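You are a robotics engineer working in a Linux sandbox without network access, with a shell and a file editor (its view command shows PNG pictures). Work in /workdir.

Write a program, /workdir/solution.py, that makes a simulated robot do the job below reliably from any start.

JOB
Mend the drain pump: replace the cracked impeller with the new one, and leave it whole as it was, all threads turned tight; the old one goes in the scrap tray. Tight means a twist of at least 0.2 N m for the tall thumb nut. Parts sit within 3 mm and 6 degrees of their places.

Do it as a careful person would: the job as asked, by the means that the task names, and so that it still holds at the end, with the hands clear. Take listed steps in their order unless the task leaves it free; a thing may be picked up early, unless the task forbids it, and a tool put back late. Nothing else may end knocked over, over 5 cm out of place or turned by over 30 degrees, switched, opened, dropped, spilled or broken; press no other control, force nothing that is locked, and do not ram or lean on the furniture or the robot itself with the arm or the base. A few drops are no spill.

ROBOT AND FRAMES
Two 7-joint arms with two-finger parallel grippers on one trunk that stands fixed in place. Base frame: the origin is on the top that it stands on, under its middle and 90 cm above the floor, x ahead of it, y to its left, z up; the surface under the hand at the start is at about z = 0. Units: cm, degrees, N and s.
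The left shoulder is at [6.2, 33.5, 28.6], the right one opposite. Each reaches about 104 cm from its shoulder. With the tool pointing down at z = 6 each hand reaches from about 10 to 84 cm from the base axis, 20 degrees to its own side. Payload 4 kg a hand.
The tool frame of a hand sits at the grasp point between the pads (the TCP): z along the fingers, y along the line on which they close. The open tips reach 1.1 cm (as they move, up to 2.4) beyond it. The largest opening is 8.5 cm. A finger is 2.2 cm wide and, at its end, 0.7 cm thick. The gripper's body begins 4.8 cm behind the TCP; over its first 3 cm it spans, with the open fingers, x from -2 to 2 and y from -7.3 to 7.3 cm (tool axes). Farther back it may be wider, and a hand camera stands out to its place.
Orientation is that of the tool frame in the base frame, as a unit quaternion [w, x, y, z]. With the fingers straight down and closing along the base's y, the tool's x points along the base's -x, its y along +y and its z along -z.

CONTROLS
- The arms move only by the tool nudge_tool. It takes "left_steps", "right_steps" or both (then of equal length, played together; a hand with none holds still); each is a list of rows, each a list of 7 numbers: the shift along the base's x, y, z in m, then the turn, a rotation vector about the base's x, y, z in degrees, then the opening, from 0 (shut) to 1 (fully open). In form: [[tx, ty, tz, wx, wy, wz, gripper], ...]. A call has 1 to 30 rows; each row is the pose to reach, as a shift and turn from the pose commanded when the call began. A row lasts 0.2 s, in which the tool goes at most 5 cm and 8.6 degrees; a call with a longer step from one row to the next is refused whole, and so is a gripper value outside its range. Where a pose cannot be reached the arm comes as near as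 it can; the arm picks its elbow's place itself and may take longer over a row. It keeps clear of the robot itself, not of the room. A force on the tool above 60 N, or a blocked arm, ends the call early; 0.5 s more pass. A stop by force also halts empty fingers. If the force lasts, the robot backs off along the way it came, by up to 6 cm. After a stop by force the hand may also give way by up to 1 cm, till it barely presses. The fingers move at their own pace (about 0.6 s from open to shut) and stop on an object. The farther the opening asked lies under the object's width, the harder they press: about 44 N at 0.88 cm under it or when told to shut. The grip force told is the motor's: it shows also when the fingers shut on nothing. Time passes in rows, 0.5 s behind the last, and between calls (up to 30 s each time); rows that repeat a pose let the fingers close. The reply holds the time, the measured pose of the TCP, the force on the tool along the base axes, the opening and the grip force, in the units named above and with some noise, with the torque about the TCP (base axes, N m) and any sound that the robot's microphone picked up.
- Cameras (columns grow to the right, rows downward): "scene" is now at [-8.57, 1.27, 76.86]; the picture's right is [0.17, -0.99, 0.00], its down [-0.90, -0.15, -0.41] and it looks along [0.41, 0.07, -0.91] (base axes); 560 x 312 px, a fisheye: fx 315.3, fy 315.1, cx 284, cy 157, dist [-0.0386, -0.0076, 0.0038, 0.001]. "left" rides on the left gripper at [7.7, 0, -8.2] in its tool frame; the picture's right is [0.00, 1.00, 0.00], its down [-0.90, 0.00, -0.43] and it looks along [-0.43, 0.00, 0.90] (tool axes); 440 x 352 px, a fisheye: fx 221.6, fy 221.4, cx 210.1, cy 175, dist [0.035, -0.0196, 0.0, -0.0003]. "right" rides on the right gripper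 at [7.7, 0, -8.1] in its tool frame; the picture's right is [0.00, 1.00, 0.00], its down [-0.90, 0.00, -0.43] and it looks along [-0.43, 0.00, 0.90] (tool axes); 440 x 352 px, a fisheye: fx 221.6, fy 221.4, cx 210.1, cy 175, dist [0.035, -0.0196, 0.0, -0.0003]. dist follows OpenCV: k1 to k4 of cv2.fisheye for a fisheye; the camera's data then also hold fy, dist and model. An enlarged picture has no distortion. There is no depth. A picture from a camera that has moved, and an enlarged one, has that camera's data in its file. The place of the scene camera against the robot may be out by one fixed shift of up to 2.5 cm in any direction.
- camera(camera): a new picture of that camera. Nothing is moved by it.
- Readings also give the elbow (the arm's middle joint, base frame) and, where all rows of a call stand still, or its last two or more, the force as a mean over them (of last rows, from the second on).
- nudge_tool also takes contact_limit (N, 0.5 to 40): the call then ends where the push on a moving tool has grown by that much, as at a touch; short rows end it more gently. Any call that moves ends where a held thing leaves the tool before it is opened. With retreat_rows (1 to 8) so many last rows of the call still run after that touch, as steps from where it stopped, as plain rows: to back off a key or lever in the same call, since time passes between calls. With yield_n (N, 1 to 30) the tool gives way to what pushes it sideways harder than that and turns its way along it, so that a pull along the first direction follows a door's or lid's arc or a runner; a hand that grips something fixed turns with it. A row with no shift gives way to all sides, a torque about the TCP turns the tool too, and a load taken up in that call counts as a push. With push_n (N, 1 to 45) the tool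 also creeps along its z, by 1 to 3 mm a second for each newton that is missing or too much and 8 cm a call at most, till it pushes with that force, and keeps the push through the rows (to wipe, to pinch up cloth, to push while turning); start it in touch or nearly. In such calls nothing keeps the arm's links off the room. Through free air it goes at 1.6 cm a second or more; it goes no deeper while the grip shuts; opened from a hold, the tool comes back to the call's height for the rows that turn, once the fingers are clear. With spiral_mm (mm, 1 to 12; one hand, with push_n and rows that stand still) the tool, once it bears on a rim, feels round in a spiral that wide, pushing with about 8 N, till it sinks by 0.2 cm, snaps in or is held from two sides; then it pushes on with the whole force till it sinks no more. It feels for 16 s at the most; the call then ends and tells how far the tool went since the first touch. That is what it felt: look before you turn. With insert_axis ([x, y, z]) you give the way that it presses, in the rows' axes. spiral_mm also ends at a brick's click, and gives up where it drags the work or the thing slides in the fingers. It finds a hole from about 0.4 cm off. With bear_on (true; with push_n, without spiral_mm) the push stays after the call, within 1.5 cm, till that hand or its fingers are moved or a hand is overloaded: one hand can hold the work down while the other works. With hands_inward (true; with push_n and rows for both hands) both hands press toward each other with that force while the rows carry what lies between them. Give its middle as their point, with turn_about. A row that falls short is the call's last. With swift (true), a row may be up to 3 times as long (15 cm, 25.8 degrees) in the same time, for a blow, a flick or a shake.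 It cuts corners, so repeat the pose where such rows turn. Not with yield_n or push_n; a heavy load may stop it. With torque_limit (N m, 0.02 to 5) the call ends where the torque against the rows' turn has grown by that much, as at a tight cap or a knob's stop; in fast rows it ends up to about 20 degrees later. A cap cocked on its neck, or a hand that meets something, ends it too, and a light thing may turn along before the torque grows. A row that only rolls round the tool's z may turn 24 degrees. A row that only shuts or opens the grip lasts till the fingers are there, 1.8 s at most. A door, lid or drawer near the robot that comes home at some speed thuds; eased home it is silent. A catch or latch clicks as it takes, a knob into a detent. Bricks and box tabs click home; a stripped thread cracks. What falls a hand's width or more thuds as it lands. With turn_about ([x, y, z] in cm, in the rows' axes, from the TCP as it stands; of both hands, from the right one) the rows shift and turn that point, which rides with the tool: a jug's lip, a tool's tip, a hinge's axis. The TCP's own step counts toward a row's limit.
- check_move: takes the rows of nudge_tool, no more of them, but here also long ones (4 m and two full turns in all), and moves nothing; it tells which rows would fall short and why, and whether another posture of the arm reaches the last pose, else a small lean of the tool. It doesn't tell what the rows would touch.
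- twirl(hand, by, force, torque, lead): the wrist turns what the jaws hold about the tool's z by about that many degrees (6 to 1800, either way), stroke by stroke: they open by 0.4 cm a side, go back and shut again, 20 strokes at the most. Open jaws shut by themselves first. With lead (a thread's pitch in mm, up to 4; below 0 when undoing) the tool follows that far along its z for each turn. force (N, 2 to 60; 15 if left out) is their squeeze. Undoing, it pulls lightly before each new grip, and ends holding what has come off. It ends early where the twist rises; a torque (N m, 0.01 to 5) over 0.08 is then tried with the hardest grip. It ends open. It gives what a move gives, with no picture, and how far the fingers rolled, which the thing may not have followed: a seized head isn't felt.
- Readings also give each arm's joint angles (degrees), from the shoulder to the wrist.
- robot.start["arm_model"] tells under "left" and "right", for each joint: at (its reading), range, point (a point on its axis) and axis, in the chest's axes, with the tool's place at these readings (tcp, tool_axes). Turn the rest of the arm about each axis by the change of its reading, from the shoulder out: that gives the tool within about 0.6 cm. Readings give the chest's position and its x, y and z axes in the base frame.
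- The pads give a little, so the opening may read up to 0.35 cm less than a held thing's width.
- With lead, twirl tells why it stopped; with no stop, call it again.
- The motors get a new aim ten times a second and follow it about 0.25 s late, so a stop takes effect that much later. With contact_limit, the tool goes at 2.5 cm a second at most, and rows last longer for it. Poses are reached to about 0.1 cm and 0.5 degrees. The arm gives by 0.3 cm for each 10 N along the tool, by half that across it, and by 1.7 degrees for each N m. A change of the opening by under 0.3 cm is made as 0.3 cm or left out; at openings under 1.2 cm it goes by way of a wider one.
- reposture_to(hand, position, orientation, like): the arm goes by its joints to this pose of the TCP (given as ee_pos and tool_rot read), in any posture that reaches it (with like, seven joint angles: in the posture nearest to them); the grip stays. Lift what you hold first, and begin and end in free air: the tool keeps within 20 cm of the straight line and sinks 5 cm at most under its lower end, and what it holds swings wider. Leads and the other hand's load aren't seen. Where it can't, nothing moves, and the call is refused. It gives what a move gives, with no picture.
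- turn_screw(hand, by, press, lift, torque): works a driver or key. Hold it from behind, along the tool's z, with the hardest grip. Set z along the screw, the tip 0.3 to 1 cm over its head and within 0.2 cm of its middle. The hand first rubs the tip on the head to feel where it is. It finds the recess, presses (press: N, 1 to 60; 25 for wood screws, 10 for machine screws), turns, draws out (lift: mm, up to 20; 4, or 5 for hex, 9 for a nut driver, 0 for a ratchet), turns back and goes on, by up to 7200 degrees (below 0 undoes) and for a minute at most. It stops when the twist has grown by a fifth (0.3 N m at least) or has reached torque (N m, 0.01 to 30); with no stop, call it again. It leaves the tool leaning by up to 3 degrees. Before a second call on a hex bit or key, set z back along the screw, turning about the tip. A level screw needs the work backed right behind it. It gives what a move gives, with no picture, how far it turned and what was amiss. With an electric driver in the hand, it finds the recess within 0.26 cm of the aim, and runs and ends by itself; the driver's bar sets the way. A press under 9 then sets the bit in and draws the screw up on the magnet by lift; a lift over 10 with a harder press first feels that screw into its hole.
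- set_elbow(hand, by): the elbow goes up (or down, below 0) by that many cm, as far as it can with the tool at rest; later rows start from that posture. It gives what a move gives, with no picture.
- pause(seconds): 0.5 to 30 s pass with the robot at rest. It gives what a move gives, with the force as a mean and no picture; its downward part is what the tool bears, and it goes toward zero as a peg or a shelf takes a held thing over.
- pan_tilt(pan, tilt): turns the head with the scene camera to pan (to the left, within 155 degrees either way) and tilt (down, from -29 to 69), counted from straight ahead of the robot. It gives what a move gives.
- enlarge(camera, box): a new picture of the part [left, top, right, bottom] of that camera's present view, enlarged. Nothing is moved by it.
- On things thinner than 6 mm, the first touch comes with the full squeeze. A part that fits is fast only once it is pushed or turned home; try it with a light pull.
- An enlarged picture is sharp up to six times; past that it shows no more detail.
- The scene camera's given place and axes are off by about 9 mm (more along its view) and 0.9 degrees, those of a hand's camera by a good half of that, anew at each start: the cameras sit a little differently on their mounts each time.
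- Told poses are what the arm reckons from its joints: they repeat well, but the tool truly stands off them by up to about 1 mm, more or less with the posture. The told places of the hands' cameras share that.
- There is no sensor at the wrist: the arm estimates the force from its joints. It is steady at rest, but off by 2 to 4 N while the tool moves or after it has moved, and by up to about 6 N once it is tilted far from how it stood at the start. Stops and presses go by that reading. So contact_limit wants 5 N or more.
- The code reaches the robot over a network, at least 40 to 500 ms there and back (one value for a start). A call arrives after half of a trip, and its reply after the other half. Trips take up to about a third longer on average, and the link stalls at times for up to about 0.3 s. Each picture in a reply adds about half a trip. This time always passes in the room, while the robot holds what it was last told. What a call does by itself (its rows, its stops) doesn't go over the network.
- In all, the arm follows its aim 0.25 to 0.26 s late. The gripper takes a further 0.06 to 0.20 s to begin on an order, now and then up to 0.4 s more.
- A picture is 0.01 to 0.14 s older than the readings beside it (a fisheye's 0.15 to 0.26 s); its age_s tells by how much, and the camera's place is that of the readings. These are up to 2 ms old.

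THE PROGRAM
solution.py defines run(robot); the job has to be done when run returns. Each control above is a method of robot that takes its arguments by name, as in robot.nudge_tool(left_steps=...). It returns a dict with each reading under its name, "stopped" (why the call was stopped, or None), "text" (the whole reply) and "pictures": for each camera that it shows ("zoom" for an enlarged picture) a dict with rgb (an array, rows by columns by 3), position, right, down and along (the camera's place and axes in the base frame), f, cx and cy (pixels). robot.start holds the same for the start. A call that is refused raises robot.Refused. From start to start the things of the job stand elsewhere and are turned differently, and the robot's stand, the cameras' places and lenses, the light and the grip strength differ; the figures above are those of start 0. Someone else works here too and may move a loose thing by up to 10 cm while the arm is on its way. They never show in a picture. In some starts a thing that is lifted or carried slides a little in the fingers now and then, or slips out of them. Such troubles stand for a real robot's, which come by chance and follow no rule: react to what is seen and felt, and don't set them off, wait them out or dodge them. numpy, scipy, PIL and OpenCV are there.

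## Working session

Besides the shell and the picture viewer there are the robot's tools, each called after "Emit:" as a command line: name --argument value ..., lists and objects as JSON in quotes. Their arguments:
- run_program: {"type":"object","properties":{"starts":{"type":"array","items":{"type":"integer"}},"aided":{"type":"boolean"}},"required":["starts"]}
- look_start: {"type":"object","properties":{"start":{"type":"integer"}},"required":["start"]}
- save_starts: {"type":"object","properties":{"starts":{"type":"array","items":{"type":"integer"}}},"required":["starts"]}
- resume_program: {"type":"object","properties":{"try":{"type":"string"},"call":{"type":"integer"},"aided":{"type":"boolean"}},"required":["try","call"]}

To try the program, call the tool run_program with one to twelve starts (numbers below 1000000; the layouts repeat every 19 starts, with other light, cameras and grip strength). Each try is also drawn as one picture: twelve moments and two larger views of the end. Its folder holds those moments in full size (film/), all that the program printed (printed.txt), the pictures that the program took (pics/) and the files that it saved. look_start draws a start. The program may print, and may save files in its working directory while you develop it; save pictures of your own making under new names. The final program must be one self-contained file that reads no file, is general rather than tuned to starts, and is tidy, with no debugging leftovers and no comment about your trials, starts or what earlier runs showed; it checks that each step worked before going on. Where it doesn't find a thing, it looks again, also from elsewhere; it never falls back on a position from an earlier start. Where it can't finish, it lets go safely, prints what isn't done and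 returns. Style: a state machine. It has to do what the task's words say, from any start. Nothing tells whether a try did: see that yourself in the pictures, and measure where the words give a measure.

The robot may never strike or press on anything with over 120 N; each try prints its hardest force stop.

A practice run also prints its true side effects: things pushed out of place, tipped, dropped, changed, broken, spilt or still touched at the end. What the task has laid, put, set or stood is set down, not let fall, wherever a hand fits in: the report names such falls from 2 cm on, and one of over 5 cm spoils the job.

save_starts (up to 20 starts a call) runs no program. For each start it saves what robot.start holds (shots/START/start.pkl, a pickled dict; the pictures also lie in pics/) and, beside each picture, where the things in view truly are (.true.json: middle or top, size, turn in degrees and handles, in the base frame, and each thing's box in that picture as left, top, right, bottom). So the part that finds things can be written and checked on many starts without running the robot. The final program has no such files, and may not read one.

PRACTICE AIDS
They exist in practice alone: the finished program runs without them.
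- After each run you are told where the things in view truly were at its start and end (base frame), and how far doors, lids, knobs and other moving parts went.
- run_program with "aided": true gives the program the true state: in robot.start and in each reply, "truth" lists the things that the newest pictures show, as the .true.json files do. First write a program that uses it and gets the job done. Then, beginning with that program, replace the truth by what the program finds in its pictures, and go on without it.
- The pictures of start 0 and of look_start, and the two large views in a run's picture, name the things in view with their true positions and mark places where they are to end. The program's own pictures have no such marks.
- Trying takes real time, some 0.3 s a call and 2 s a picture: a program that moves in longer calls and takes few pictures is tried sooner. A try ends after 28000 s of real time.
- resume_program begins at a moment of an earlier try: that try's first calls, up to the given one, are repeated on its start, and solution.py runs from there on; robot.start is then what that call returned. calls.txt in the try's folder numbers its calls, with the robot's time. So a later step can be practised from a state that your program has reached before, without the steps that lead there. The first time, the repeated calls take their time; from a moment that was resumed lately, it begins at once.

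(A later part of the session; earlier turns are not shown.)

```bash
cd /workdir && cat src/5_job.py
```

```text
# --------------------------------------------------------------------------------------------- job

PARK, CLEAR, SCRAP, SEAT = "set aside", "moved out of the way", "put in the scrap tray", "fitted"
LOOKOUTS = [tool_pose((x, y, 30), -10) for x, y in
            ((32, 2), (31, 18), (32, -16), (41, 6), (24, 10), (41, -14), (25, 23), (30, -30), (22, -6))]
IDLE_PLACE = np.array([33.0, 55.0, 37.0])   # with the left hand here, its upper arm stands upright
TWIRLS = 5                              # enough for a whole thread
ASIDE = (0, 0, 0.12, -0.12)             # where the tries of an insertion aim, along the line of sight
TIGHT = 0.3                             # N m
TRIES = 16                              # goes at one task


class Repair:
    """The state machine. Each state is a method that returns the next one, or None at the end."""

    def __init__(self, robot):
        self.robot = robot
        self.arm = Arm(robot, "right")
        self.eye = Eye(robot, self.arm)
        self.bench = bench = Bench(self.arm)
        self.tasks = [(part, PARK) for part in (*bench.nuts, bench.housing, bench.cap)] + [(bench.old, SCRAP)]
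        self.tasks += [(part, SEAT) for part in (bench.new, bench.cap, bench.housing, *reversed(bench.nuts))]
        self.tries = Counter()          # goes at each task
        self.finished = set()           # tasks that were seen through
        self.goal = None                # where the part goes now: PARK may come before the task's own goal
        self.hold = None                # the planned tool pose in the part's frame
        self.place = None               # the planned pose of the part at its goal
        self.misses = 0                 # failed insertions in the present hold
        self.reviewed = False           # everything has been looked at since the last descent

    def run(self):
        state = self.survey
        while state:
            try:
                state = state()
            except Slipped:
                state = self.recover
            except (Stuck, self.robot.Refused) as trouble:
                print(f"Stopping: {trouble}")
                state = None if state == self.give_up else self.give_up
        for part, goal in self.tasks:
            print(f"Not done: the {part.name} is not {goal}.")

    @property
    def part(self):
        return self.tasks[0][0]

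    def count_try(self):
        self.tries[self.tasks[0]] += 1
        if self.tries[self.tasks[0]] > TRIES:
            raise Stuck(f"too many tries with the {self.part.name}")

    def need(self, part, goal):
        """Make sure that the things for a task have been found."""
        for thing in (part, self.bench.tray) if goal == SCRAP else (part,):
            if thing.pose is None:
                raise Stuck(f"can't find the {thing.name}")

    # ---- moving

    def over(self, tool):
        """The tool pose, lifted so that the hand and its load pass over everything on the board."""
        points, load = hull(0.0), self.arm.load
        lowest = apply(tool, points)[:, 2].min()
        if load:
            rim = lattice([-load.radius, load.radius], [-load.radius, load.radius], [0, load.height])
            lowest = min(lowest, apply(tool @ load.offset, rim)[..., 2].min())
        return raised(tool, max(0, self.bench.top() + 1.2 - lowest))

    def travel(self, tool, opening=None):
        """Rise, then go to above a tool pose. A pose that is out of reach is noted as a snag."""
        start, end = self.over(self.arm.pose), self.over(tool)
        pace = 2.0 if self.arm.load else 4.0
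        if start[2, 3] > self.arm.level + 0.3:
            self.arm.move(start, pace=pace)
        if (self.arm.move(end, opening=opening, pace=pace)
                or self.arm.move(raised(self.arm.pose, 5), raised(end, 5), end, pace=pace)):
            return True
        self.bench.snags.append(tool)
        return False

    def descend(self, tool):
        """Line up over a tool pose, then go down to it unless something is in the way."""
        self.reviewed = False
        if norm((tool - self.arm.pose)[:2, 3]) > 0.15 or norm(turn_of(tool @ inv(self.arm.pose))) > 1:
            self.arm.move(raised(tool, self.arm.level - tool[2, 3]), pace=2.0)
        return self.arm.feel(tool)

    def go_to_lookout(self, lookout):
        if norm((lookout - self.arm.pose)[:3, 3]) > 1:
            self.travel(lookout, None if self.arm.load else FULL_OPENING)

    def let_go(self):
        self.arm.load = None
        self.part.ride(None)
        self.arm.jaws(self.part.grip.gape)

    def turn_nut(self, angle, until, **limits):
        """Twirl the nut on its stud, setting the hand back to its height now and then, until it stops so."""
        nut, arm = self.part, self.arm
        level = (self.bench.motor.pose @ nut.seat @ grasp(nut))[2, 3] + THREAD_LENGTH / 2
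        for _ in range(TWIRLS):
            if abs(level - arm.level) > 0.15:
                arm.shift((level - arm.level) * UP, 1)
            if until in arm.twirl(angle, **limits):
                return True
        return False

    # ---- looking

    def see(self, thing, reach=1.0, around=None):
        """Look where a thing should be, and correct its pose. False if it isn't there."""
        before, grain = thing.pose, grain_of(thing)
        view = self.eye.zoom(*(around or (thing.middle, thing.size + reach)))
        scene = self.bench.scene()
        if reach > 2 * grain:
            thing.pose = sweep(view, thing, scene, level_shifts(reach, grain), grain)[1]
        if settle([view], thing, scene, STANDING, 2 * grain, SURE).share > SURE:
            return True
        thing.pose = before
        return False

    def see_pump(self, part, reach=1.0):
        """Look at the pump round the seat of a part."""
        place = apply(self.bench.motor.pose @ part.seat, UP)
        return self.see(self.bench.motor, reach, (place, 5.5 if part in self.bench.nuts else 8.0))

    def see_part(self, part, reach=1.0):
        """Look at a part, or at the pump if the part is on it."""
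        return self.see_pump(part, reach) if part.carrier is self.bench.motor else self.see(part, reach)

    def see_seated(self, part):
        """Look for a part on its stud or shaft, home or not, and note how high it sits."""
        part.mount(self.bench.motor)
        view = self.eye.zoom(part.middle + part.entry / 2 * UP, part.size + 1.5)
        scene, grain = self.bench.scene(), grain_of(part)
        part.pose = sweep(view, part, scene, np.outer(np.arange(0, part.entry, grain), UP), grain)[1]
        if fit([view], part, scene, THREADED, pose(part.middle), 2 * grain)[0] > SURE:
            return True
        part.ride(None)
        return False

    def see_load(self):
        """Measure how the part sits between the fingers. False if it can't be made out."""
        part = self.arm.load
        before, grain = part.offset, grain_of(part)
        view = self.eye.zoom(part.middle, part.size + 1.3)
        scene = self.bench.scene()

        def between_pads():
            return pose(apply(part.pose, part.grip.level * UP), turn_of(self.arm.pose))

        share = fit([view], part, scene, GRIPPED, between_pads(), grain)[0]
        options = [(share + 0.05 * (abs((part.offset - before)[0, 3]) < 0.15), part.offset)]
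        for start in (before, part.offset):
            part.offset = start
            shifts = lattice(span(0.5, grain), 0, span(2.0, grain)).reshape(-1, 3) @ self.arm.pose[:3, :3].T
            part.pose = sweep(view, part, scene, shifts, grain)[1]
            options.append((fit([view], part, scene, SLIDING, between_pads(), 3 * grain)[0], part.offset))
        share, found = max(options, key=lambda option: option[0])
        part.offset = found if share > SURE else before
        return share > SURE

    def hold_known(self):
        """Whether the part is seen between the fingers, or has been taken anew often enough to go by feel."""
        return self.see_load() or self.tries[self.tasks[0]] > 3

    def undisturbed(self):
        """Whether all things round the hand still stand where they were last seen."""
        if self.reviewed:
            return True
        view, scene = self.eye.whole(), self.bench.scene()
        for thing in self.bench.loose(known=True):
            before = thing.pose
            share, count = fit([view], thing, scene, STANDING, pose(thing.middle), 0.4)
            thing.pose = before
            if count > 40 and share < 0.3:
                return False
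        return True

    def look_aside(self, thing, view):
        """A close view of a thing from another side than the given view, or None if the arm can't get there."""
        place = thing.middle
        tools = [self.over(rolled(tool_pose(place + 12 * UP, 0), roll) @ pose((0, side, 0)))
                 for roll in (60, 150) for side in (10, -10)]
        tools = [tool for tool in tools if reachable(tool)]
        tools.sort(key=lambda tool: -angle_between((tool @ self.eye.mount)[:3, 3] - place, view.eye - place))
        if any(self.travel(tool) for tool in tools[:2]):
            return self.eye.zoom(place, thing.size + 3.5)
        return None

    def recognise(self, thing, spot, facing, slack):
        """Zoom in on a spot and match the thing there. A part, which may lie any way, has to match from two sides."""
        views, grain = [self.eye.zoom(spot, thing.size + 2.5)], grain_of(thing)
        scene = self.bench.scene() + [thing] + [part for part in self.bench.things if part.carrier is thing]

        def matches(view, spot):
            return [settle([view], thing, scene, slack, 2.5 * grain)
                    for thing.pose in guesses(view, thing, scene, spot, facing)]

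        found = matches(views[0], spot)
        thing.pose = best_match(thing, found).pose
        if isinstance(thing, Part) and best_match(thing, found).share > SURE:
            views.append(self.look_aside(thing, views[0]))
            if views[1] is None:
                found = [Match(0.0, 0, thing.pose)]
            else:
                found = [match_both(pair, thing, scene, match.pose)
                         for pair, some in ((views, found), (views[::-1], matches(views[1], thing.middle)))
                         for match in some if match.share > SURE - 0.1]
        share, _, thing.pose = best_match(thing, found)
        match = share * (off_colour(views[0], thing, scene) < 2.2), thing.pose
        thing.pose = None
        return match

    def find(self, thing, last=None, slack=STANDING):
        """Search for a thing, from one lookout after another, beginning near its last pose."""
        motor = self.bench.motor
        near = None if last is None else last[:3, 3]
        reference = motor.pose if last is None else last
        facing = 0 if reference is None else np.degrees(np.arctan2(reference[1, 0], reference[0, 0]))
        start = self.arm.pose[:3, 3] if near is None else near
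        if isinstance(thing, Part) and near is not None and norm((last - motor.pose @ thing.seat)[:2, 3]) < 2:
            self.go_to_lookout(self.over(rolled(tool_pose((motor.pose @ thing.seat)[:3, 3], 0), 100)))
            if self.see_pump(thing, 2.0) and self.see_seated(thing):
                return True
        thing.carrier, thing.offset = None, None
        best = SURE, None
        for lookout in sorted(LOOKOUTS, key=lambda tool: norm((tool[:3, 3] - start)[:2])):
            self.go_to_lookout(lookout)
            for spot in self.bench.likely_spots(self.eye.whole(), thing, near):
                self.go_to_lookout(lookout)
                best = max(best, self.recognise(thing, spot, facing, slack), key=lambda option: option[0])
                if best[0] > CERTAIN:
                    thing.pose = best[1]
                    return True
        thing.pose = best[1]
        return best[1] is not None

    def find_pump(self, last=None, slack=STANDING):
        if not self.find(self.bench.motor, last, slack):
            raise Stuck("can't find the pump")

    # ---- planning

    def places(self, part, goal, terrain):
        """Groups of poses that the part may take at its goal, the best group first.

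        A tipped part is stood upright, or else let go leaning, or else laid where the hand can right it.
        """
        turns = [spin(angle) for angle in range(0, 360, 20)]
        if goal == SEAT:
            seat = self.bench.motor.pose @ part.seat
            return [[seat] if part.repeats else [seat @ turn for turn in turns]]
        if goal == SCRAP:
            floor = raised(self.bench.tray.pose, TRAY_FLOOR)
            return [[floor @ turn @ rest for turn in turns] for rest in (part.rests[0], part.rests[-1])]
        spots, points = self.bench.free_spots(part, terrain), hull(part.grip.gape)
        if not part.tipped:
            return [[pose(spot) @ turn for turn in turns] for spot in spots]
        stands = [pose(spot) @ turn for spot in spots for turn in turns[::2]]
        handy = [stand for stand in stands if terrain.strain(raised(stand, 4) @ pitch(40) @ DOWN, points) < 6.5]
        leanings = [leaning for leaning in part.leanings if tilt_of(leaning) < part.steady]
        return ([stands] + [[raised(stand @ leaning, 0.6) for stand in stands] for leaning in leanings]
                + [[raised(stand @ rest, 0.6) for stand in handy] for rest in part.rests[1:]])

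    def plan_hold(self, part, goal, terrain):
        """The easiest hold that takes the part from where it is to the goal, or None."""
        if part.carrier and part in self.bench.nuts:
            return inv(part.pose) @ rolled(part.pose @ grasp(part), 60)
        points, threading = hull(part.grip.gape), part in self.bench.nuts and goal == SEAT
        tilts = [0] if threading else [90, -90] if part.grip.endwise else span(30 if goal == SEAT else 180, 10)
        holds = []
        for turn, tilt, depth in itertools.product(range(0, 360, 60 if part.repeats == 60 else 20),
                                                   tilts, (1.0, 0.6, 0.3)):
            hold = grasp(part, turn, tilt, depth)
            holds.append((terrain.strain(part.pose @ hold, points) + 4 * (1 - depth), hold))
        holds.sort(key=lambda option: option[0])
        for places in self.places(part, goal, terrain):
            least, best = np.inf, None
            for strain, hold in holds:
                if strain < least and not threading:
                    strain += terrain.easiest([place @ hold for place in places], points)[0]
                if strain < least:
                    least, best = strain, hold
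            if best is not None:
                return best
        return None

    def plan_place(self, goal):
        """The easiest pose at the goal for the part as it is held, or None."""
        part = self.arm.load
        terrain, hold = Terrain(self.bench, part), inv(part.offset)
        if part in self.bench.nuts and goal == SEAT:
            tool = self.bench.motor.pose @ part.seat @ hold
            turn = spin(60 - attitude(tool)[0])
            return self.bench.motor.pose @ part.seat @ turn if norm(attitude(tool)[2]) < 8 else None
        points = hull(part.grip.gape)
        for spare in (0.0,) if goal == SEAT else (0.0, 1.0, 5.0):
            for places in self.places(part, goal, terrain):
                strain, tool = terrain.easiest([raised(place @ hold, spare) for place in places], points)
                if strain < np.inf:
                    return raised(tool, -spare) @ part.offset
        return None

    # ---- states

    def survey(self):
        """Take the idle arm out of the way, and find the board and the pump."""
        idle = Arm(self.robot, "left")
        idle.shift((IDLE_PLACE[2] - idle.level) * UP, 6)
        idle.shift(IDLE_PLACE - idle.pose[:3, 3], 12)
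        for lookout in LOOKOUTS:
            self.travel(lookout, FULL_OPENING)
            if self.bench.find_board(self.eye.whole()):
                self.find_pump(slack=ROUGH)
                return self.calibrate
        raise Stuck("can't find the board")

    def calibrate(self):
        """Look at the pump from four sides, to learn how the camera sits on the hand."""
        motor, views, places = self.bench.motor, [], []
        above, grain = tool_pose(apply(motor.pose, 20 * UP), 0), grain_of(motor)
        for roll in (135, 45, -45, -135):
            self.travel(rolled(above, roll))
            view = self.eye.zoom(apply(motor.pose, 7 * UP), 10)
            scene = self.bench.scene()
            motor.pose = sweep(view, motor, scene, level_shifts(3, grain), grain)[1]
            if fit([view], motor, scene, ROUGH, pose(motor.middle), 0.8)[0] < SURE:
                self.count_try()
                self.find_pump(motor.pose, ROUGH)
                return self.calibrate
            views.append(view)
            places.append(motor.pose[:3, 3])
        middle = np.r_[np.mean(places, axis=0)[:2], BOARD_TOP]
        motor.pose = pose(middle, turn_of(motor.pose))
        shift = np.mean([(middle - place) @ view.camera[:3, :3] for view, place in zip(views, places)], axis=0)
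        self.eye.error = self.eye.error @ pose(shift)
        if self.eye.calibrate(views, motor, self.bench.scene()) < SURE:
            self.count_try()
            self.eye.error = np.eye(4)
            return self.calibrate
        return self.review

    def review(self):
        """Look at all that stands on the board, and search for what isn't where it was."""
        bench = self.bench

        def in_place(thing):
            self.go_to_lookout(min(LOOKOUTS[:3], key=lambda tool: norm(tool[:3, 3] - thing.middle)))
            return self.see(thing)

        for thing in sorted(bench.loose(known=True), key=lambda thing: -thing.middle[1]):
            if thing is not bench.motor and not in_place(thing):
                thing.lose()
        for thing in sorted(bench.loose(known=False), key=lambda thing: -thing.size):
            self.find(thing, thing.last)
        if not in_place(bench.motor):
            self.find_pump(bench.motor.pose)
        self.reviewed = True
        return self.carry if self.arm.load else self.choose

    def choose(self):
        """Strike off the tasks that are done, and go on with the first one that isn't."""
        while self.tasks:
            part, goal = self.tasks[0]
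            self.need(part, goal)
            if goal in (SEAT, CLEAR):
                done = (part, goal) in self.finished
            elif goal == SCRAP:
                done = self.bench.in_tray(part)
            else:
                done = part.middle[2] < 6 and norm((part.middle - self.bench.motor.middle)[:2]) > 10
            if not done:
                return self.approach
            self.tasks.pop(0)
        return self.inspect

    def approach(self):
        """Plan a hold on the part, go above it and see whether it is there."""
        self.count_try()
        part, goal = self.tasks[0]
        terrain, part.tipped = Terrain(self.bench, part), tilt_of(part.pose) > 20
        ways = [(PARK, grip) for grip in part.grips]
        if goal == SCRAP or (goal == SEAT and not part.carrier):
            ways.insert(0, (goal, part.grips[0]))
        for self.goal, part.grip in ways:
            self.hold = self.plan_hold(part, self.goal, terrain)
            if self.hold is not None:
                break
        else:
            return self.make_room
        before = part.middle
        if not self.travel(part.pose @ self.hold, part.grip.gape):
            return self.approach
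        if not (self.see_part(part, 2.0) and self.undisturbed()):
            return self.review
        return self.grip if norm(part.middle - before) < 1.5 else self.approach

    def make_room(self):
        """No hold on the part is free: first move the part next to it."""
        other = self.bench.neighbour(self.part)
        if other is None or (other, CLEAR) in self.tasks:
            raise Stuck(f"no way to get at the {self.part.name}")
        self.bench.snags.append(other.pose)
        self.finished.discard((other, CLEAR))
        self.tasks.insert(0, (other, CLEAR))
        return self.approach

    def grip(self):
        """Go down round the part, make sure that it is still there, and shut the jaws on it."""
        part, arm, before = self.part, self.arm, self.part.middle
        if not (self.descend(part.pose @ self.hold) and self.see_part(part, 0.0)):
            self.bench.snags.append(part.pose @ self.hold)
            return self.review
        if norm(part.middle - before) > 0.5:
            return self.approach
        arm.move(part.pose @ self.hold)
        if part.carrier and part in self.bench.nuts:
            return self.unscrew
        arm.jaws(part.grip.width - SQUEEZE)
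        if abs(arm.width - part.grip.width) < 0.3:
            return self.lift
        self.bench.snags.append(arm.pose)
        return self.recover

    def unscrew(self):
        """Undo the nut until it comes off its thread."""
        nut, arm = self.part, self.arm
        off = self.turn_nut(-1200, "come off")
        if off:
            arm.shift(0.6 * UP)
        arm.unwind()
        if not off:
            return self.recover
        nut.ride(None)
        nut.pose = arm.pose @ inv(grasp(nut))
        return self.lift

    def lift(self):
        """Draw the part, which the jaws have centred, straight up: off its stud or shaft if it is on one."""
        part, arm = self.part, self.arm
        start = arm.pose
        part.ride(arm)
        part.offset = pose((0, -apply(part.offset, part.grip.level * UP)[1], 0)) @ part.offset
        arm.load, self.misses = part, 0
        if arm.feel(raised(start, part.entry + 0.5), force=20 if part is self.bench.cap else 9):
            return self.carry
        arm.feel(start)
        return self.recover

    def carry(self):
        """Take the part to above its goal, and see that the goal and the hold are as thought."""
        part = self.part
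        self.need(part, self.goal)
        place = self.plan_place(self.goal)
        if place is None and self.goal == PARK:
            raise Stuck(f"no room for the {part.name}")
        if place is None or not self.travel(place @ inv(part.offset)):
            self.count_try()
            self.goal = PARK
            return self.carry
        if not self.hold_known() and self.goal == SEAT:
            self.goal = PARK
            return self.carry
        goal_there = (self.see_pump(part, 2.0) if self.goal == SEAT else
                      self.see(self.bench.tray, 2.0) if self.goal == SCRAP else True)
        if not (goal_there and self.undisturbed()):
            self.count_try()
            return self.review
        self.place = self.plan_place(self.goal)
        if self.place is None or norm((self.place - place)[:3, 3]) > 2.5:
            self.count_try()
            return self.carry
        return self.insert if self.goal == SEAT else self.set_down

    def set_down(self):
        """Lower the part until it touches, let go, and see that it stays."""
        part, arm = self.part, self.arm
        tool = self.place @ inv(part.offset)
        if self.descend(raised(tool, 0.7)) and arm.feel(raised(tool, -0.5), pace=0.15):
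            arm.feel(raised(tool, -6), pace=0.3)
        if arm.level > tool[2, 3] + 1.5:
            self.see_load()
            if part.pose[2, 3] > self.place[2, 3] + 1.5:
                self.count_try()
                self.bench.snags.append(tool)
                return self.review
        self.finished.add((part, CLEAR))
        if part.tipped:
            return self.recover
        self.let_go()
        part.pose = self.place
        arm.move(self.over(arm.pose))
        return self.choose if self.see(part) else self.review

    def insert(self):
        """Line the part up just above its stud or shaft, and feel it down."""
        part, arm, motor = self.part, self.arm, self.bench.motor
        seat = inv(motor.pose) @ self.place

        def tool(height):
            return raised(motor.pose @ seat @ inv(part.offset), height) @ pose((ASIDE[self.misses], 0, 0))

        self.descend(tool(part.entry + 0.5))
        for _ in range(3):
            if not (self.hold_known() and self.see_pump(part, 0.0)):
                self.count_try()
                return self.carry
            off = norm((tool(part.entry + 0.5) - arm.pose)[:3, 3])
            arm.move(tool(part.entry + 0.5), pace=0.5)
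            if off < 0.25:
                break
        arm.feel(tool(-0.3), pace=0.15)
        short = arm.level - tool(0)[2, 3]
        if part in self.bench.nuts and 0.2 < short < 1.0:
            return self.screw
        if part is self.bench.cap and abs(short) < 0.4:
            return self.press
        if abs(short) < 0.25:
            return self.confirm
        self.count_try()
        arm.feel(tool(part.entry + 0.5), force=20)
        self.misses += 1
        if self.misses < len(ASIDE):
            return self.insert
        self.goal = PARK
        return self.carry

    def press(self):
        """Push the cap until it snaps home."""
        arm, pushed, level = self.arm, 0.0, self.arm.level
        while "snap" not in arm.reply["text"] and pushed < 1.5:
            arm.shift(-0.2 * UP, 1)
            pushed += 0.2
        snapped = "snap" in arm.reply["text"]
        arm.shift((pushed - (level - arm.level)) * UP)
        if snapped:
            return self.confirm
        self.count_try()
        return self.lift

    def screw(self):
        """Leave the nut on its stud, take it anew with the hand upright, run it down and try it once more."""
        nut, arm, motor = self.part, self.arm, self.bench.motor
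        self.let_go()
        nut.mount(motor)
        arm.move(rolled(raised(nut.pose, THREAD_LENGTH / 2) @ grasp(nut), 60))
        tight = self.turn_nut(1200, "twist", torque=TIGHT) and self.turn_nut(60, "twist", torque=TIGHT)
        arm.unwind()
        return self.confirm if tight else self.recover

    def confirm(self):
        """Let go of a part that has gone home, and see that it sits in its place."""
        part, motor = self.part, self.bench.motor
        self.let_go()
        part.mount(motor)
        self.arm.move(raised(self.arm.pose, 4.5))
        self.see_pump(part, 0.0)
        if self.see_seated(part) and norm((part.offset - part.seat)[:3, 3]) < 0.25:
            part.mount(motor)
            self.finished.add((part, SEAT))
            return self.choose
        return self.recover

    def recover(self):
        """The part has slipped out, or isn't as thought: take the hand away and search for it."""
        self.let_go()
        self.part.lose()
        return self.review

    def inspect(self):
        """Make sure that the cracked impeller still lies in the tray."""
        self.tasks.append((self.bench.old, SCRAP))
        self.review()
        self.need(*self.tasks[0])
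        if not self.bench.in_tray(self.bench.old):
            return self.choose
        self.tasks.clear()
        return None

    def give_up(self):
        """Set down whatever is in the hand, and take the hand away."""
        arm = self.arm
        try:
            if arm.load:
                place = None if self.bench.motor.pose is None else self.plan_place(PARK)
                if place is not None:
                    self.travel(place @ inv(arm.load.offset))
                arm.feel(raised(arm.pose, -arm.level), pace=0.3)
                self.let_go()
        except Slipped:
            arm.load = None
        arm.jaws(max(arm.opening, arm.width + 1))
        self.travel(raised(arm.pose, max(0, 25 - arm.level)))


def run(robot):
    Repair(robot).run()
```

```bash
cd /workdir && cat src/3_arm.py src/4_bench.py
```

```text
# --------------------------------------------------------------------------------------------- arm

SHOULDER = np.array([6.2, -33.5, 28.6])
IDLE_SHOULDER = SHOULDER * [1, -1, 1]
WRIST = np.array([0.0, 0.0, -31.0])     # in the tool's frame
REACH = (26.0, 71.5)                    # from the shoulder to the wrist
ROLL, LEAN = 165.0, 72.0                # how far the wrist may roll, and the tool may lean
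TURN_STEP = 8.0                         # the most that a row turns
FULL_OPENING = 8.5
SQUEEZE = 1.2                           # how far under a part's width the jaws are told to go


class Slipped(Exception):
    """The part in the hand is gone."""


class Stuck(Exception):
    """The job can't go on."""


def tip(opening):
    """How far the finger tips reach beyond the TCP."""
    return np.sqrt(32.66 - (opening / 2 - 0.6) ** 2) - 3.3


def hand_blocks(opening):
    """The hand as blocks in the tool's frame, from the fingers back to the wrist."""
    end, pad = tip(opening), opening / 2
    blocks = [((-2, -7.3, -7.8), (2, 7.3, -4.8))]
    for side in (1, -1):
        blocks += [((-1.1, side * pad, end - 4), (1.1, side * (pad + 0.7), end)),
                   ((-1.3, side * (pad + 0.6), end - 4), (1.3, side * (pad + 1.5), end - 0.6)),
                   ((-2, side * pad, -4.8), (2, side * (pad + 3.5), end - 3.7))]
    return blocks


def hull(opening):
    """Points all over the hand, the wrist, the camera and its line of sight, in the tool's frame."""
    blocks = hand_blocks(opening) + [((2, -2.5, -11), (9.7, 2.5, -6.3)), ((-4.7, -5, -35), (4.7, 5, -10))]
    points = [np.linspace((7.7, 0, -8.1), (2.0, 0, 0), 12)]
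    for corners in np.sort(blocks, axis=1):
        step = 0.6 if corners[1, 2] > -1 else 2.5
        axes = [np.linspace(low, high, int(np.ceil((high - low) / step)) + 1) for low, high in corners.T]
        points.append(lattice(*axes).reshape(-1, 3))
    return np.vstack(points)


def reachable(tool):
    wrist = apply(tool, WRIST)
    return REACH[0] <= norm(wrist - SHOULDER) <= REACH[1] and norm((wrist - IDLE_SHOULDER)[:2]) > 15


def tool_pose(place, yaw, lean=(0, 0, 0)):
    return pose(place, lean) @ spin(yaw) @ DOWN


def attitude(tool):
    """The wrist's roll, the yaw that it leads to (not wrapped), and the lean from straight down."""
    lean = unit(np.cross(-UP, tool[:3, 2])) * angle_between(-UP, tool[:3, 2])
    ahead, arm = -(pose(turn=-lean) @ tool)[:2, 0], apply(tool, WRIST) - SHOULDER
    yaw, bearing = np.degrees(np.arctan2([ahead[1], arm[1]], [ahead[0], arm[0]]))
    roll = (yaw - bearing) % 360 - 180
    return roll, roll + bearing - 180, lean


def rolled(tool, roll):
    """The same pose of an upright tool, with the wrist at another roll."""
    return tool @ spin(attitude(tool)[0] - roll)


class Arm(Thing):
    """One arm. As a thing, it is the hand that hides part of each picture and carries a part."""

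    def __init__(self, robot, side):
        super().__init__("hand", [], 13, 0)
        self.robot, self.side, self.load = robot, side, None
        self.read(robot.start)
        self.opening = self.width

    def read(self, reply):
        w, x, y, z = self.reading("tool_rot", reply)
        self.reply = reply
        self.pose = pose(self.reading("ee_pos"), Rotation.from_quat([x, y, z, w]).as_rotvec(degrees=True))
        self.width = float(self.reading("gripper_width"))
        self.solids = [Block(VAGUE, *(np.sort(block, axis=0) + [[-0.1], [0.1]]))
                       for block in hand_blocks(self.width)]
        if self.load and self.width < self.load.grip.width - 0.6:
            raise Slipped

    def reading(self, name, reply=None):
        return np.array((reply or self.reply)[f"{self.side}_{name}"], float)

    @property
    def level(self):
        return self.pose[2, 3]

    def nudge(self, rows, opening=None, **stops):
        """Play rows of (shift, turn) from the commanded pose. Returns why it stopped early, if it did."""
        self.opening = self.opening if opening is None else opening
        jaws = float(np.clip(self.opening / FULL_OPENING, 0, 1))
        steps = [[*map(float, np.divide(shift, 100)), *map(float, turn), jaws] for shift, turn in rows]
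        self.read(self.robot.nudge_tool(**{f"{self.side}_steps": steps}, **stops))
        return self.reply["stopped"]

    def jaws(self, opening):
        self.nudge([(0 * UP, 0 * UP)], opening)

    def shift(self, way, rows=3):
        """Go by so much from the commanded pose, also under load."""
        self.nudge([(share * way, 0 * UP) for share in np.linspace(0, 1, rows + 1)[1:]] + [(way, 0 * UP)])

    def twirl(self, angle, **limits):
        """Turn the nut between the jaws, clockwise if the angle is above 0. Returns why it stopped early."""
        self.read(self.robot.twirl(hand=self.side, by=angle, lead=float(np.sign(angle)) * THREAD_PITCH, **limits))
        self.opening = self.width - SQUEEZE * (self.reading("finger_force") > 5)
        return self.reply["stopped"] or ""

    def unwind(self):
        """Roll the wrist back to about the middle of its range."""
        turn = self.reading("joint angles")[6] * self.pose[:3, 2]
        self.nudge([(0 * UP, share * turn) for share in np.linspace(0, 1, 13)[1:]])

    def move(self, *goals, opening=None, pace=4.0, **stops):
        """Go through the goals in straight lines, by at most pace a row. True if it got there."""
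        path = [self.pose]
        for goal in goals:
            start, (_, yaw0, lean0), (_, yaw1, lean1) = path[-1][:3, 3], attitude(path[-1]), attitude(goal)
            rows = max(norm(goal[:3, 3] - start) / pace, (abs(yaw1 - yaw0) + norm(lean1 - lean0)) / TURN_STEP)
            for share in np.linspace(0, 1, int(rows) + 2)[1:]:
                path.append(tool_pose(start + share * (goal[:3, 3] - start), yaw0 + share * (yaw1 - yaw0),
                                      lean0 + share * (lean1 - lean0)))
            path.append(goal)
        for first in range(0, len(path) - 1, 21):
            origin = path[first]
            rows = [(tool[:3, 3] - origin[:3, 3], turn_of(tool @ inv(origin))) for tool in path[first + 1:first + 22]]
            if self.nudge(rows, opening, **stops):
                self.jaws(self.opening)
                return False
            if norm(self.pose[:3, 3] - origin[:3, 3] - rows[-1][0]) > 0.6:
                return False
        return True

    def feel(self, goal, pace=0.5, force=6):
        """Go to the goal until something is in the way, and make sure that a touch is a real one."""
        for attempt in range(4):
            before = self.pose[:3, 3]
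            if self.move(goal, pace=pace, contact_limit=force):
                return True
            if attempt and norm(self.pose[:3, 3] - before) < 0.15:
                break
            pace = min(pace, 0.2)
        return False


# ------------------------------------------------------------------------------------------- bench

CELL = 0.3
GRID = lattice(np.arange(-6, 66, CELL), np.arange(-60, 66, CELL), 0)[:, :, 0]


def grasp(part, turn=0, tilt=0, depth=1.0):
    """A tool pose in the part's frame, with the finger tips clear of what the part stands on."""
    grip, angle = part.grip, np.radians(tilt)
    past, level = depth * grip.past, grip.level
    clear = 0.25 + past * abs(np.cos(angle)) + 1.1 * abs(np.sin(angle))
    if not grip.endwise:
        level = max(level, clear) if abs(tilt) <= 90 else min(level, part.height - clear)
    facing = spin(turn) @ DOWN @ pitch(tilt) @ spin(90 * grip.endwise)
    return pose(level * UP) @ facing @ pose((past - tip(grip.width)) * UP)


class Terrain:
    """Height maps of what the hand has to keep clear of."""

    def __init__(self, bench, without):
        eye = np.array([30.0, 0.0, 5000.0])
        scene = [thing for thing in bench.scene() if thing is not without]
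        depth = cast(scene, eye, GRID.reshape(-1, 3) - eye)[0].reshape(GRID.shape[:2])
        self.heights = np.maximum(eye[2] * (1 - depth), 0)
        self.inset = (bench.board.solids[0].corners[1] - abs(apply(inv(bench.board.pose), GRID)))[..., :2].min(-1)
        self.tight = ndimage.maximum_filter(self.heights, 3)
        self.roomy = ndimage.maximum_filter(self.heights, 9)
        self.snags = bench.snags
        self.unknown = np.clip(-3 * (self.inset + 2.5), 0, 32)      # whatever stands round the board

    def strain(self, tool, points):
        """How awkward a tool pose is, for a hand made of these points; infinite where it won't do."""
        roll, _, lean = attitude(tool)
        if abs(roll) > ROLL or norm(lean) > LEAN or not (reachable(tool) and reachable(raised(tool, 10))):
            return np.inf
        unfelt, points = points[:, 2] < -12, apply(tool, points)
        cells = np.round((points[:, :2] - GRID[0, 0, :2]) / CELL).astype(int)
        cells = tuple(np.clip(cells, 0, np.subtract(self.heights.shape, 1)).T)
        blind = points[:, 2] < self.unknown[cells]
        if (points[:, 2] < self.tight[cells] + 0.05).any() or blind[unfelt].any():
            return np.inf
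        risk = (points[:, 2] < self.roomy[cells]).any() + 4 * blind.any()
        for snag in self.snags:
            if norm((tool - snag)[:2, 3]) < 2:
                risk += 1.5 * (norm(turn_of(tool @ inv(snag))) < 25) + 1.5 * (norm((tool - snag)[:3, 2]) < 0.15)
        return risk + norm(lean) / 10 + (roll / 150) ** 6 + abs(roll - 100) / 200

    def easiest(self, tools, points):
        """The least strain among tool poses, and the pose that has it."""
        return min(((self.strain(tool, points), tool) for tool in tools),
                   key=lambda option: option[0], default=(np.inf, None))


class Bench:
    """What is known of the things in front of the robot."""

    def __init__(self, arm):
        self.arm = arm
        self.board = Thing("board", [], 60, 0)
        self.motor, self.tray = make_motor(), make_tray()
        self.nuts = [make_nut(number) for number in range(len(STUDS))]
        self.housing, self.cap = make_housing(), make_cap()
        self.old, self.new = make_impeller("cracked impeller", BROWN, TAN), make_impeller("new impeller", WHITE, SNOW)
        self.things = [self.board, self.motor, self.tray, *self.nuts, self.housing, self.cap, self.old, self.new]
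        for part in (*self.nuts, self.housing, self.cap, self.old):
            part.mount(self.motor)
        self.snags = []                 # tool poses that the hand didn't get to

    def scene(self):
        """The things whose places are known."""
        return [thing for thing in self.things
                if thing.offset is not None and (thing.carrier or thing).offset is not None]

    def loose(self, known):
        """The things that stand by themselves, at known or at unknown places."""
        return [thing for thing in self.things
                if thing.carrier is None and thing is not self.board and known == (thing.offset is not None)]

    def neighbour(self, part):
        """The nearest other loose part, if it is near enough to be in the hand's way."""
        gaps = {other: norm(other.middle - part.middle) - other.radius for other in self.loose(known=True)
                if isinstance(other, Part) and other is not part}
        return min((other for other in gaps if gaps[other] < 8), key=gaps.get, default=None)

    def top(self):
        """The height that everything on the board stays under."""
        tops = [thing.middle[2] + thing.height / 2 * abs(thing.pose[2, 2]) + thing.radius * norm(thing.pose[:2, 2])
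                for thing in self.scene() if thing.carrier is not self.arm]
        return max(tops + [BOARD_TOP + self.motor.height])

    def find_board(self, view):
        points = GRID + BOARD_TOP * UP
        red, green, blue = np.moveaxis(ndimage.gaussian_filter(view.colours(points), (2, 2, 0)), -1, 0)
        bluish = view.shows(points) & (green > 1.01 * red) & (blue > green) & (blue > 6)
        patches, count = ndimage.label(ndimage.binary_opening(bluish, iterations=5))
        areas = np.bincount(patches.ravel())[1:]
        if not count or areas.max() * CELL ** 2 < 400:
            return False
        corners = points[np.isin(patches, 1 + np.flatnonzero(areas > 0.2 * areas.max()))]
        (x, y), (width, length), angle = cv2.minAreaRect(corners[:, :2].astype(np.float32))
        self.board.solids = [Block(BLUE, (-width / 2, -length / 2, 0), (width / 2, length / 2, BOARD_TOP))]
        self.board.pose = pose((x, y, 0), angle * UP)
        return min(width, length) < 36

    def likely_spots(self, view, thing, near):
        """Points where the picture shows the thing's colours and nothing known explains them."""
        points = GRID + (BOARD_TOP + thing.height / 2) * UP
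        colours = view.colours(points)
        paint = view.cast(self.scene(), points.reshape(-1, 3) - view.eye)[1].reshape(GRID.shape[:2])
        told = view.shows(points) & (ndimage.maximum_filter(paint, 5) == ndimage.minimum_filter(paint, 5))
        told &= (paint != VAGUE) & (norm(points - view.eye, axis=-1) < 2.2 * view.eye[2])
        if (told & (paint == BLUE)).any():
            colours = colours * PALETTE[BLUE] / np.median(colours[told & (paint == BLUE)], axis=0)
        oddness = np.zeros(paint.shape)
        for kind in np.unique(paint[told]):
            here = told & (paint == kind)
            oddness[here] = unlike(colours[here], np.median(colours[here], axis=0))
        likeness = np.clip(oddness - np.min([unlike(colours, PALETTE[paint]) for paint in thing.paints], 0), 0, 2.5)
        likeness = ndimage.gaussian_filter(likeness, 0.5 * thing.radius / CELL)
        peaks = (likeness == ndimage.maximum_filter(likeness, int(2 * (thing.radius + 1) / CELL))) & (likeness > 0.2)
        spots = points[peaks]
        beside = np.maximum(abs(apply(inv(self.board.pose), spots)) - self.board.solids[0].corners[1], 0)
        worth = likeness[peaks] / (1 + (norm(beside[:, :2], axis=1) / 2.5) ** 2)
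        if near is not None:
            worth /= 1 + (norm((spots - near)[:, :2], axis=1) / 25) ** 2
        spots = [spots[index] for index in np.argsort(-worth)[:3] if worth[index] > 0.03]
        if near is not None:
            spots.append(np.r_[near[:2], landing(self.scene(), near, -UP) + thing.height / 2])
        return spots

    def free_spots(self, part, terrain):
        """A few places on the board to park a part: roomy, within easy reach and near the pump."""
        wanted, margin = (9.0, 3.0) if part.tipped else (4.5, 0.5)
        taken = terrain.heights > BOARD_TOP + 0.2
        for snag in self.snags:
            taken |= norm((GRID - snag[:3, 3])[..., :2], axis=-1) < 1
        room = np.minimum(ndimage.distance_transform_edt(~taken) * CELL, terrain.inset + 3 * margin) - part.radius
        wrist = GRID + (BOARD_TOP + grasp(part)[2, 3]) * UP - WRIST - SHOULDER
        within = (norm(wrist, axis=-1) > REACH[0] + 2) & (norm(wrist + 10 * UP, axis=-1) < REACH[1] - 2)
        worth = np.minimum(room, wanted) - 0.04 * norm(GRID - self.motor.pose[:3, 3], axis=-1)
        worth[~within | (room < 0.5) | (terrain.inset < part.radius + margin)] = -np.inf
        spots = []
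        while len(spots) < 8 and worth.max() > -np.inf:
            spots.append(GRID.reshape(-1, 3)[worth.argmax()] + BOARD_TOP * UP)
            worth[norm((GRID - spots[-1])[..., :2], axis=-1) < 5] = -np.inf
        return spots

    def in_tray(self, part):
        x, y, z = apply(inv(self.tray.pose), part.middle)
        return abs(x) < 4.6 and abs(y) < 5.6 and z < 3.2
```

```bash
cd /workdir && cat src/1_shapes.py
```

```text
"""Mend the drain pump with the right arm.

Every part has a small solid model. The model's outline is fitted to the hand camera's pictures,
which tells where a part is: on the board, on the pump or between the fingers. A state machine
(Repair) takes the parts one by one to their goals, and checks each step by sight, feel or sound.

Lengths are in cm and angles in degrees. A pose is a 4 x 4 matrix, in the base frame unless stated.
"""
import copy
import itertools
from collections import Counter, namedtuple

import cv2
import numpy as np
from numpy.linalg import inv, norm
from scipy import ndimage
from scipy.spatial.transform import Rotation


# ---------------------------------------------------------------------------------------- geometry

def pose(place=(0, 0, 0), turn=(0, 0, 0)):
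    matrix = np.eye(4)
    matrix[:3, :3] = cv2.Rodrigues(np.radians(np.array(turn, float)))[0]
    matrix[:3, 3] = place
    return matrix


def spin(angle):
    return pose(turn=(0, 0, angle))


def pitch(angle):
    return pose(turn=(0, angle, 0))


def raised(matrix, height):
    return pose((0, 0, height)) @ matrix


def apply(matrix, points):
    return np.asarray(points, float) @ matrix[:3, :3].T + matrix[:3, 3]


def turn_of(matrix):
    return Rotation.from_matrix(matrix[:3, :3]).as_rotvec(degrees=True)


def unit(vectors):
    return vectors / (norm(vectors, axis=-1, keepdims=True) + 1e-12)


def angle_between(a, b):
    return np.degrees(np.arctan2(norm(np.cross(a, b)), np.dot(a, b)))


def tilt_of(matrix):
    return angle_between((0, 0, 1), matrix[:3, 2])


def lattice(*axes):
    return np.stack(np.meshgrid(*axes, indexing="ij"), -1).astype(float)


def span(reach, step):
    count = int(round(reach / step))
    return np.arange(-count, count + 1) * step


UP = np.array([0.0, 0.0, 1.0])
DOWN = pitch(180)


# ------------------------------------------------------------------------------------------ solids

WOOD, BLUE, BLACK, GREY, WHITE, SNOW, BRASS, ORANGE, RED, BROWN, TAN, STEEL, HOLE, VAGUE = range(14)
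PALETTE = np.sqrt([(170, 135, 95), (80, 102, 132), (30, 30, 33), (160, 160, 158), (195, 193, 190),
                   (215, 213, 210), (150, 100, 35), (220, 112, 35), (160, 45, 38), (112, 72, 40),
                   (130, 85, 48), (150, 148, 145), (55, 52, 52), (60, 60, 62)])


def stretch(start, end, step):
    """Points along a straight edge, and its direction at each."""
    way = np.subtract(end, start)
    count = int(round(norm(way) / step))
    return start + np.outer((np.arange(count) + 0.5) / max(count, 1), way), np.tile(unit(way), (count, 1))


class Cone:
    """A cut cone round z, between two (radius, height) pairs."""

    def __init__(self, paint, low, high, at):
        self.paint, self.at = paint, at
        (self.r0, self.z0), (self.r1, self.z1) = low, high
        self.slope = (self.r1 - self.r0) / (self.z1 - self.z0)

    def hit(self, eye, rays):
        dx, dy, dz = rays.T
        ends = (np.array([[self.z0], [self.z1]]) - eye[2]) / dz
        near, far = ends.min(0), ends.max(0)
        r, dr = self.r0 + self.slope * (eye[2] - self.z0), self.slope * dz
        a = dx * dx + dy * dy - dr * dr
        b = eye[0] * dx + eye[1] * dy - r * dr
        c = eye[0] ** 2 + eye[1] ** 2 - r * r
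        depth = np.where((a * near + 2 * b) * near + c <= 0, near, (-b - np.sqrt(b * b - a * c)) / a)
        return np.where((depth >= near) & (depth <= far) & (depth > 0), depth, np.inf)

    def edges(self, eye, step):
        for r, z in ((self.r0, self.z0), (self.r1, self.z1)):
            a = np.linspace(0, 2 * np.pi, max(12, int(2 * np.pi * r / step)), endpoint=False)
            yield np.c_[r * np.cos(a), r * np.sin(a), 0 * a + z], np.c_[-np.sin(a), np.cos(a), 0 * a]
        cosine = (self.r0 + self.slope * (eye[2] - self.z0)) / (np.hypot(*eye[:2]) + 1e-9)
        if abs(cosine) < 1:
            for a in np.arctan2(eye[1], eye[0]) + np.arccos(cosine) * np.array([1, -1]):
                yield stretch([self.r0 * np.cos(a), self.r0 * np.sin(a), self.z0],
                              [self.r1 * np.cos(a), self.r1 * np.sin(a), self.z1], step)


class Block:
    def __init__(self, paint, low, high, at=np.eye(4)):
        self.paint, self.at = paint, at
        self.corners = np.sort(np.array([low, high], float), axis=0)

    def hit(self, eye, rays):
        ends = (self.corners - eye)[:, None] / rays
        near, far = ends.min(0).max(1), ends.max(0).min(1)
        return np.where((near <= far) & (near > 0), near, np.inf)

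    def edges(self, eye, step):
        for pick in np.ndindex(2, 2, 1 if self.corners[0, 2] == self.corners[1, 2] else 2):
            start = self.corners[pick, [0, 1, 2]]
            for axis in np.flatnonzero(np.array(pick) == 0):
                end = start.copy()
                end[axis] = self.corners[1, axis]
                yield stretch(start, end, step)


def lathe(paint, profile, at=np.eye(4)):
    return [Cone(paint, low, high, at) for low, high in zip(profile, profile[1:]) if high[1] > low[1]]


def disc(paint, radius, height, at=np.eye(4)):
    return lathe(paint, [(radius, height - 0.005), (radius, height + 0.005)], at)


def cast(scene, eye, rays):
    """Depth, in ray lengths, and paint of what each ray from the eye meets first."""
    depth, paint = np.full(len(rays), np.inf), np.full(len(rays), WOOD)
    ways = unit(rays)
    with np.errstate(all="ignore"):
        for thing in scene:
            towards = thing.middle - eye
            near = np.flatnonzero(towards @ towards - (ways @ towards) ** 2 < thing.size ** 2)
            for solid in thing.solids if len(near) else ():
                back = inv(thing.pose @ solid.at)
                reach = solid.hit(apply(back, eye), rays[near] @ back[:3, :3].T)
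                first = reach < depth[near]
                depth[near[first]], paint[near[first]] = reach[first], solid.paint
    return depth, paint


def landing(scene, start, ray):
    """The height at which a ray that points down meets a thing or the table."""
    return max(0, start[2] + ray[2] * cast(scene, start, ray[None])[0][0])


# ------------------------------------------------------------------------------------------ things

class Thing:
    """A solid model with its origin under its middle. It stands by itself or rides on a carrier."""

    def __init__(self, name, solids, radius, height, paints=(), repeats=360):
        self.name, self.solids, self.radius, self.height = name, solids, radius, height
        self.paints = paints            # the colours that give it away from afar
        self.repeats = repeats          # it looks the same after this turn; 0 if it is round
        self.size = np.hypot(radius, height / 2) + 0.1
        self.rests = [np.eye(4)]        # the ways in which it can lie on a level top
        self.leanings = []              # ways in which it may lean on something
        self.carrier, self.offset = None, None
        self.last = None                # its pose before it was lost from sight

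    @property
    def pose(self):
        return self.offset if self.carrier is None else self.carrier.pose @ self.offset

    @pose.setter
    def pose(self, matrix):
        self.offset = matrix if self.carrier is None else inv(self.carrier.pose) @ matrix

    @property
    def middle(self):
        return apply(self.pose, UP * self.height / 2)

    def ride(self, carrier):
        """Stay in place, and from now on move with the carrier (None: with nothing)."""
        place = self.pose
        self.carrier = carrier
        self.pose = place

    def lose(self):
        self.last = self.pose
        self.carrier, self.offset = None, None


Grip = namedtuple("Grip", "width gape level past endwise", defaults=[False])


class Part(Thing):
    """A thing to be handled.

    grip: its width between the pads, the opening to come at it with, the height on its axis that
    the pads aim at, and how far the finger tips go past that point. A short part that lies on its
    side can also be taken by its ends.
    seat: its pose in the motor's frame. entry: how far above the seat it meets its stud or shaft.
    """

    def __init__(self, *model, grip, seat, entry):
        super().__init__(*model)
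        self.grip, self.seat, self.entry = grip, seat, entry
        self.tipped = False             # it didn't stand upright when the hand last went for it
        self.steady, self.grips = 0, [grip]
        if self.height < 6:
            self.grips.append(Grip(self.height - 0.1, self.height + 1.2, self.height / 2, 0.6, endwise=True))

    def mount(self, motor):
        self.carrier, self.offset = motor, self.seat

    def tipping(self, rests, leanings, steady):
        """Add the ways in which the part lies and leans. Let go at a tilt under steady, it rights itself."""
        self.steady = steady
        points = np.vstack([apply(solid.at, edge) for solid in self.solids for edge, _ in solid.edges(UP, 0.2)])
        for poses, turns in ((self.rests, rests), (self.leanings, leanings)):
            poses += [raised(turn, -apply(turn, points)[:, 2].min()) for turn in turns]
        return self


STUDS = [spin(angle) @ pose((5.4, 0, 0)) for angle in (0, 115, -115)]
THREAD_PITCH = 1.0                      # mm
THREAD_LENGTH = 0.6
HOUSING_RESTS = ((118, 72), (118, -72), (128, 132), (128, -132), (180, 0))    # how far it tips, and which way
BOARD_TOP = 0.9
TRAY_FLOOR = 0.4


def make_motor():
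    solids = [Block(VAGUE, (-6, -7.7, 0), (6, 7.7, 0.6)), Block(VAGUE, (-3.5, -4.5, 0), (3.5, 4.5, 5.8))]
    solids += lathe(BLACK, [(6.6, 5.9), (6.6, 6.15)]) + disc(RED, 3.23, 6.21) + disc(BLACK, 2.95, 6.22)
    solids += lathe(BRASS, [(0.79, 6.2), (0.79, 6.37)]) + lathe(HOLE, [(0.39, 6.37), (0.39, 8.88)])
    solids += lathe(STEEL, [(0.39, 8.88), (0.33, 8.98)])
    for stud in STUDS:
        solids += lathe(STEEL, [(0.3, 6.2), (0.3, 8.08), (0.22, 8.17)], stud)
    return Thing("pump", solids, 9.8, 9.0, [BLACK])


def make_tray():
    solids = [Block(RED, (-4.7, -5.7, 0.1), (4.7, 5.7, TRAY_FLOOR))]
    for side in (1, -1):
        solids += [Block(RED, (4.6 * side, -5.3, 0.1), (5.02 * side, 5.3, 2.75)),
                   Block(RED, (-4.3, 5.6 * side, 0.1), (4.3, 6 * side, 2.75))]
        solids += [Block(VAGUE, (4.2 * side, 5.2 * end, 0), (5.1 * side, 6.1 * end, 2.8)) for end in (1, -1)]
    return Thing("scrap tray", solids, 7.8, 2.8, [RED], 180)


def make_nut(number):
    solids = lathe(BRASS, [(0.88, 0), (0.88, 0.47), (0.63, 0.47), (0.63, 3.06)]) + disc(HOLE, 0.38, 0)
    solids += lathe(BLACK, [(0.95, 3.06), (1.28, 3.28), (1.28, 4.39), (1.15, 4.6)])
    return Part(f"thumb nut {number + 1}", solids, 1.3, 4.6, [BLACK, BRASS], 0,
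                grip=Grip(2.45, 3.5, 3.95, 1.15), seat=raised(STUDS[number], 6.7), entry=1.5
                ).tipping(map(pitch, (90, 180)), map(pitch, (30, 60, 120, 150)), 10)


def make_housing():
    solids = lathe(GREY, [(3.3, 0), (3.3, 3.28), (1.51, 3.28), (1.51, 5.57), (1.58, 5.97), (1.51, 6.6)])
    solids += lathe(GREY, [(1.01, 2.5), (1.01, 6.18)], pose((0, 0, 1.71), (0, -90, 0)))
    solids += disc(HOLE, 1.19, 6.6)
    for stud in STUDS:
        solids += [Block(GREY, (-3, -0.79, 0.09), (-0.5, 0.79, 0.49), stud)]
        solids += lathe(GREY, [(0.96, 0.09), (0.96, 0.5)], stud) + disc(HOLE, 0.37, 0.5, stud)
    return Part("housing", solids, 6.4, 6.6, [GREY], 360,
                grip=Grip(2.99, 4.6, 5.6, 1.35), seat=pose(6.2 * UP), entry=2.0
                ).tipping([pitch(tilt) @ spin(turn) for tilt, turn in HOUSING_RESTS],
                          [pitch(30) @ spin(turn) for _, turn in HOUSING_RESTS], 40)


def make_cap():
    solids = lathe(ORANGE, [(0.81, 0.08), (0.81, 0.85)]) + lathe(BROWN, [(0.81, 0.85), (0.81, 0.97)])
    solids += lathe(ORANGE, [(0.81, 0.97), (0.81, 1.39), (0.66, 1.5)]) + disc(HOLE, 0.4, 0.08)
    return Part("shaft cap", solids, 0.85, 1.5, [ORANGE], 0,
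                grip=Grip(1.59, 3.2, 0.85, 0.6), seat=pose(8.2 * UP), entry=0.8
                ).tipping(map(pitch, (90, 180)), map(pitch, (20, 55, 135)), 30)


def make_impeller(name, paint, lit):
    solids = lathe(paint, [(2.41, 0.12), (2.41, 0.28), (0.8, 0.28), (0.8, 1.8)])
    solids += disc(HOLE, 0.44, 1.8) + disc(HOLE, 0.44, 0.12)
    for angle in (0, 60, 120):
        solids += [Block(paint, (-0.14, -2.34, 0.2), (0.14, 2.34, 1.67), spin(angle)),
                   Block(lit, (-0.14, -2.34, 1.71), (0.14, 2.34, 1.71), spin(angle))]
    return Part(name, solids, 2.45, 1.8, [paint], 60,
                grip=Grip(4.67, 6.2, 1.05, 0.65), seat=pose(6.4 * UP), entry=2.6
                ).tipping(map(pitch, (104, 180)), map(pitch, (25, 55, 140)), 60)
```

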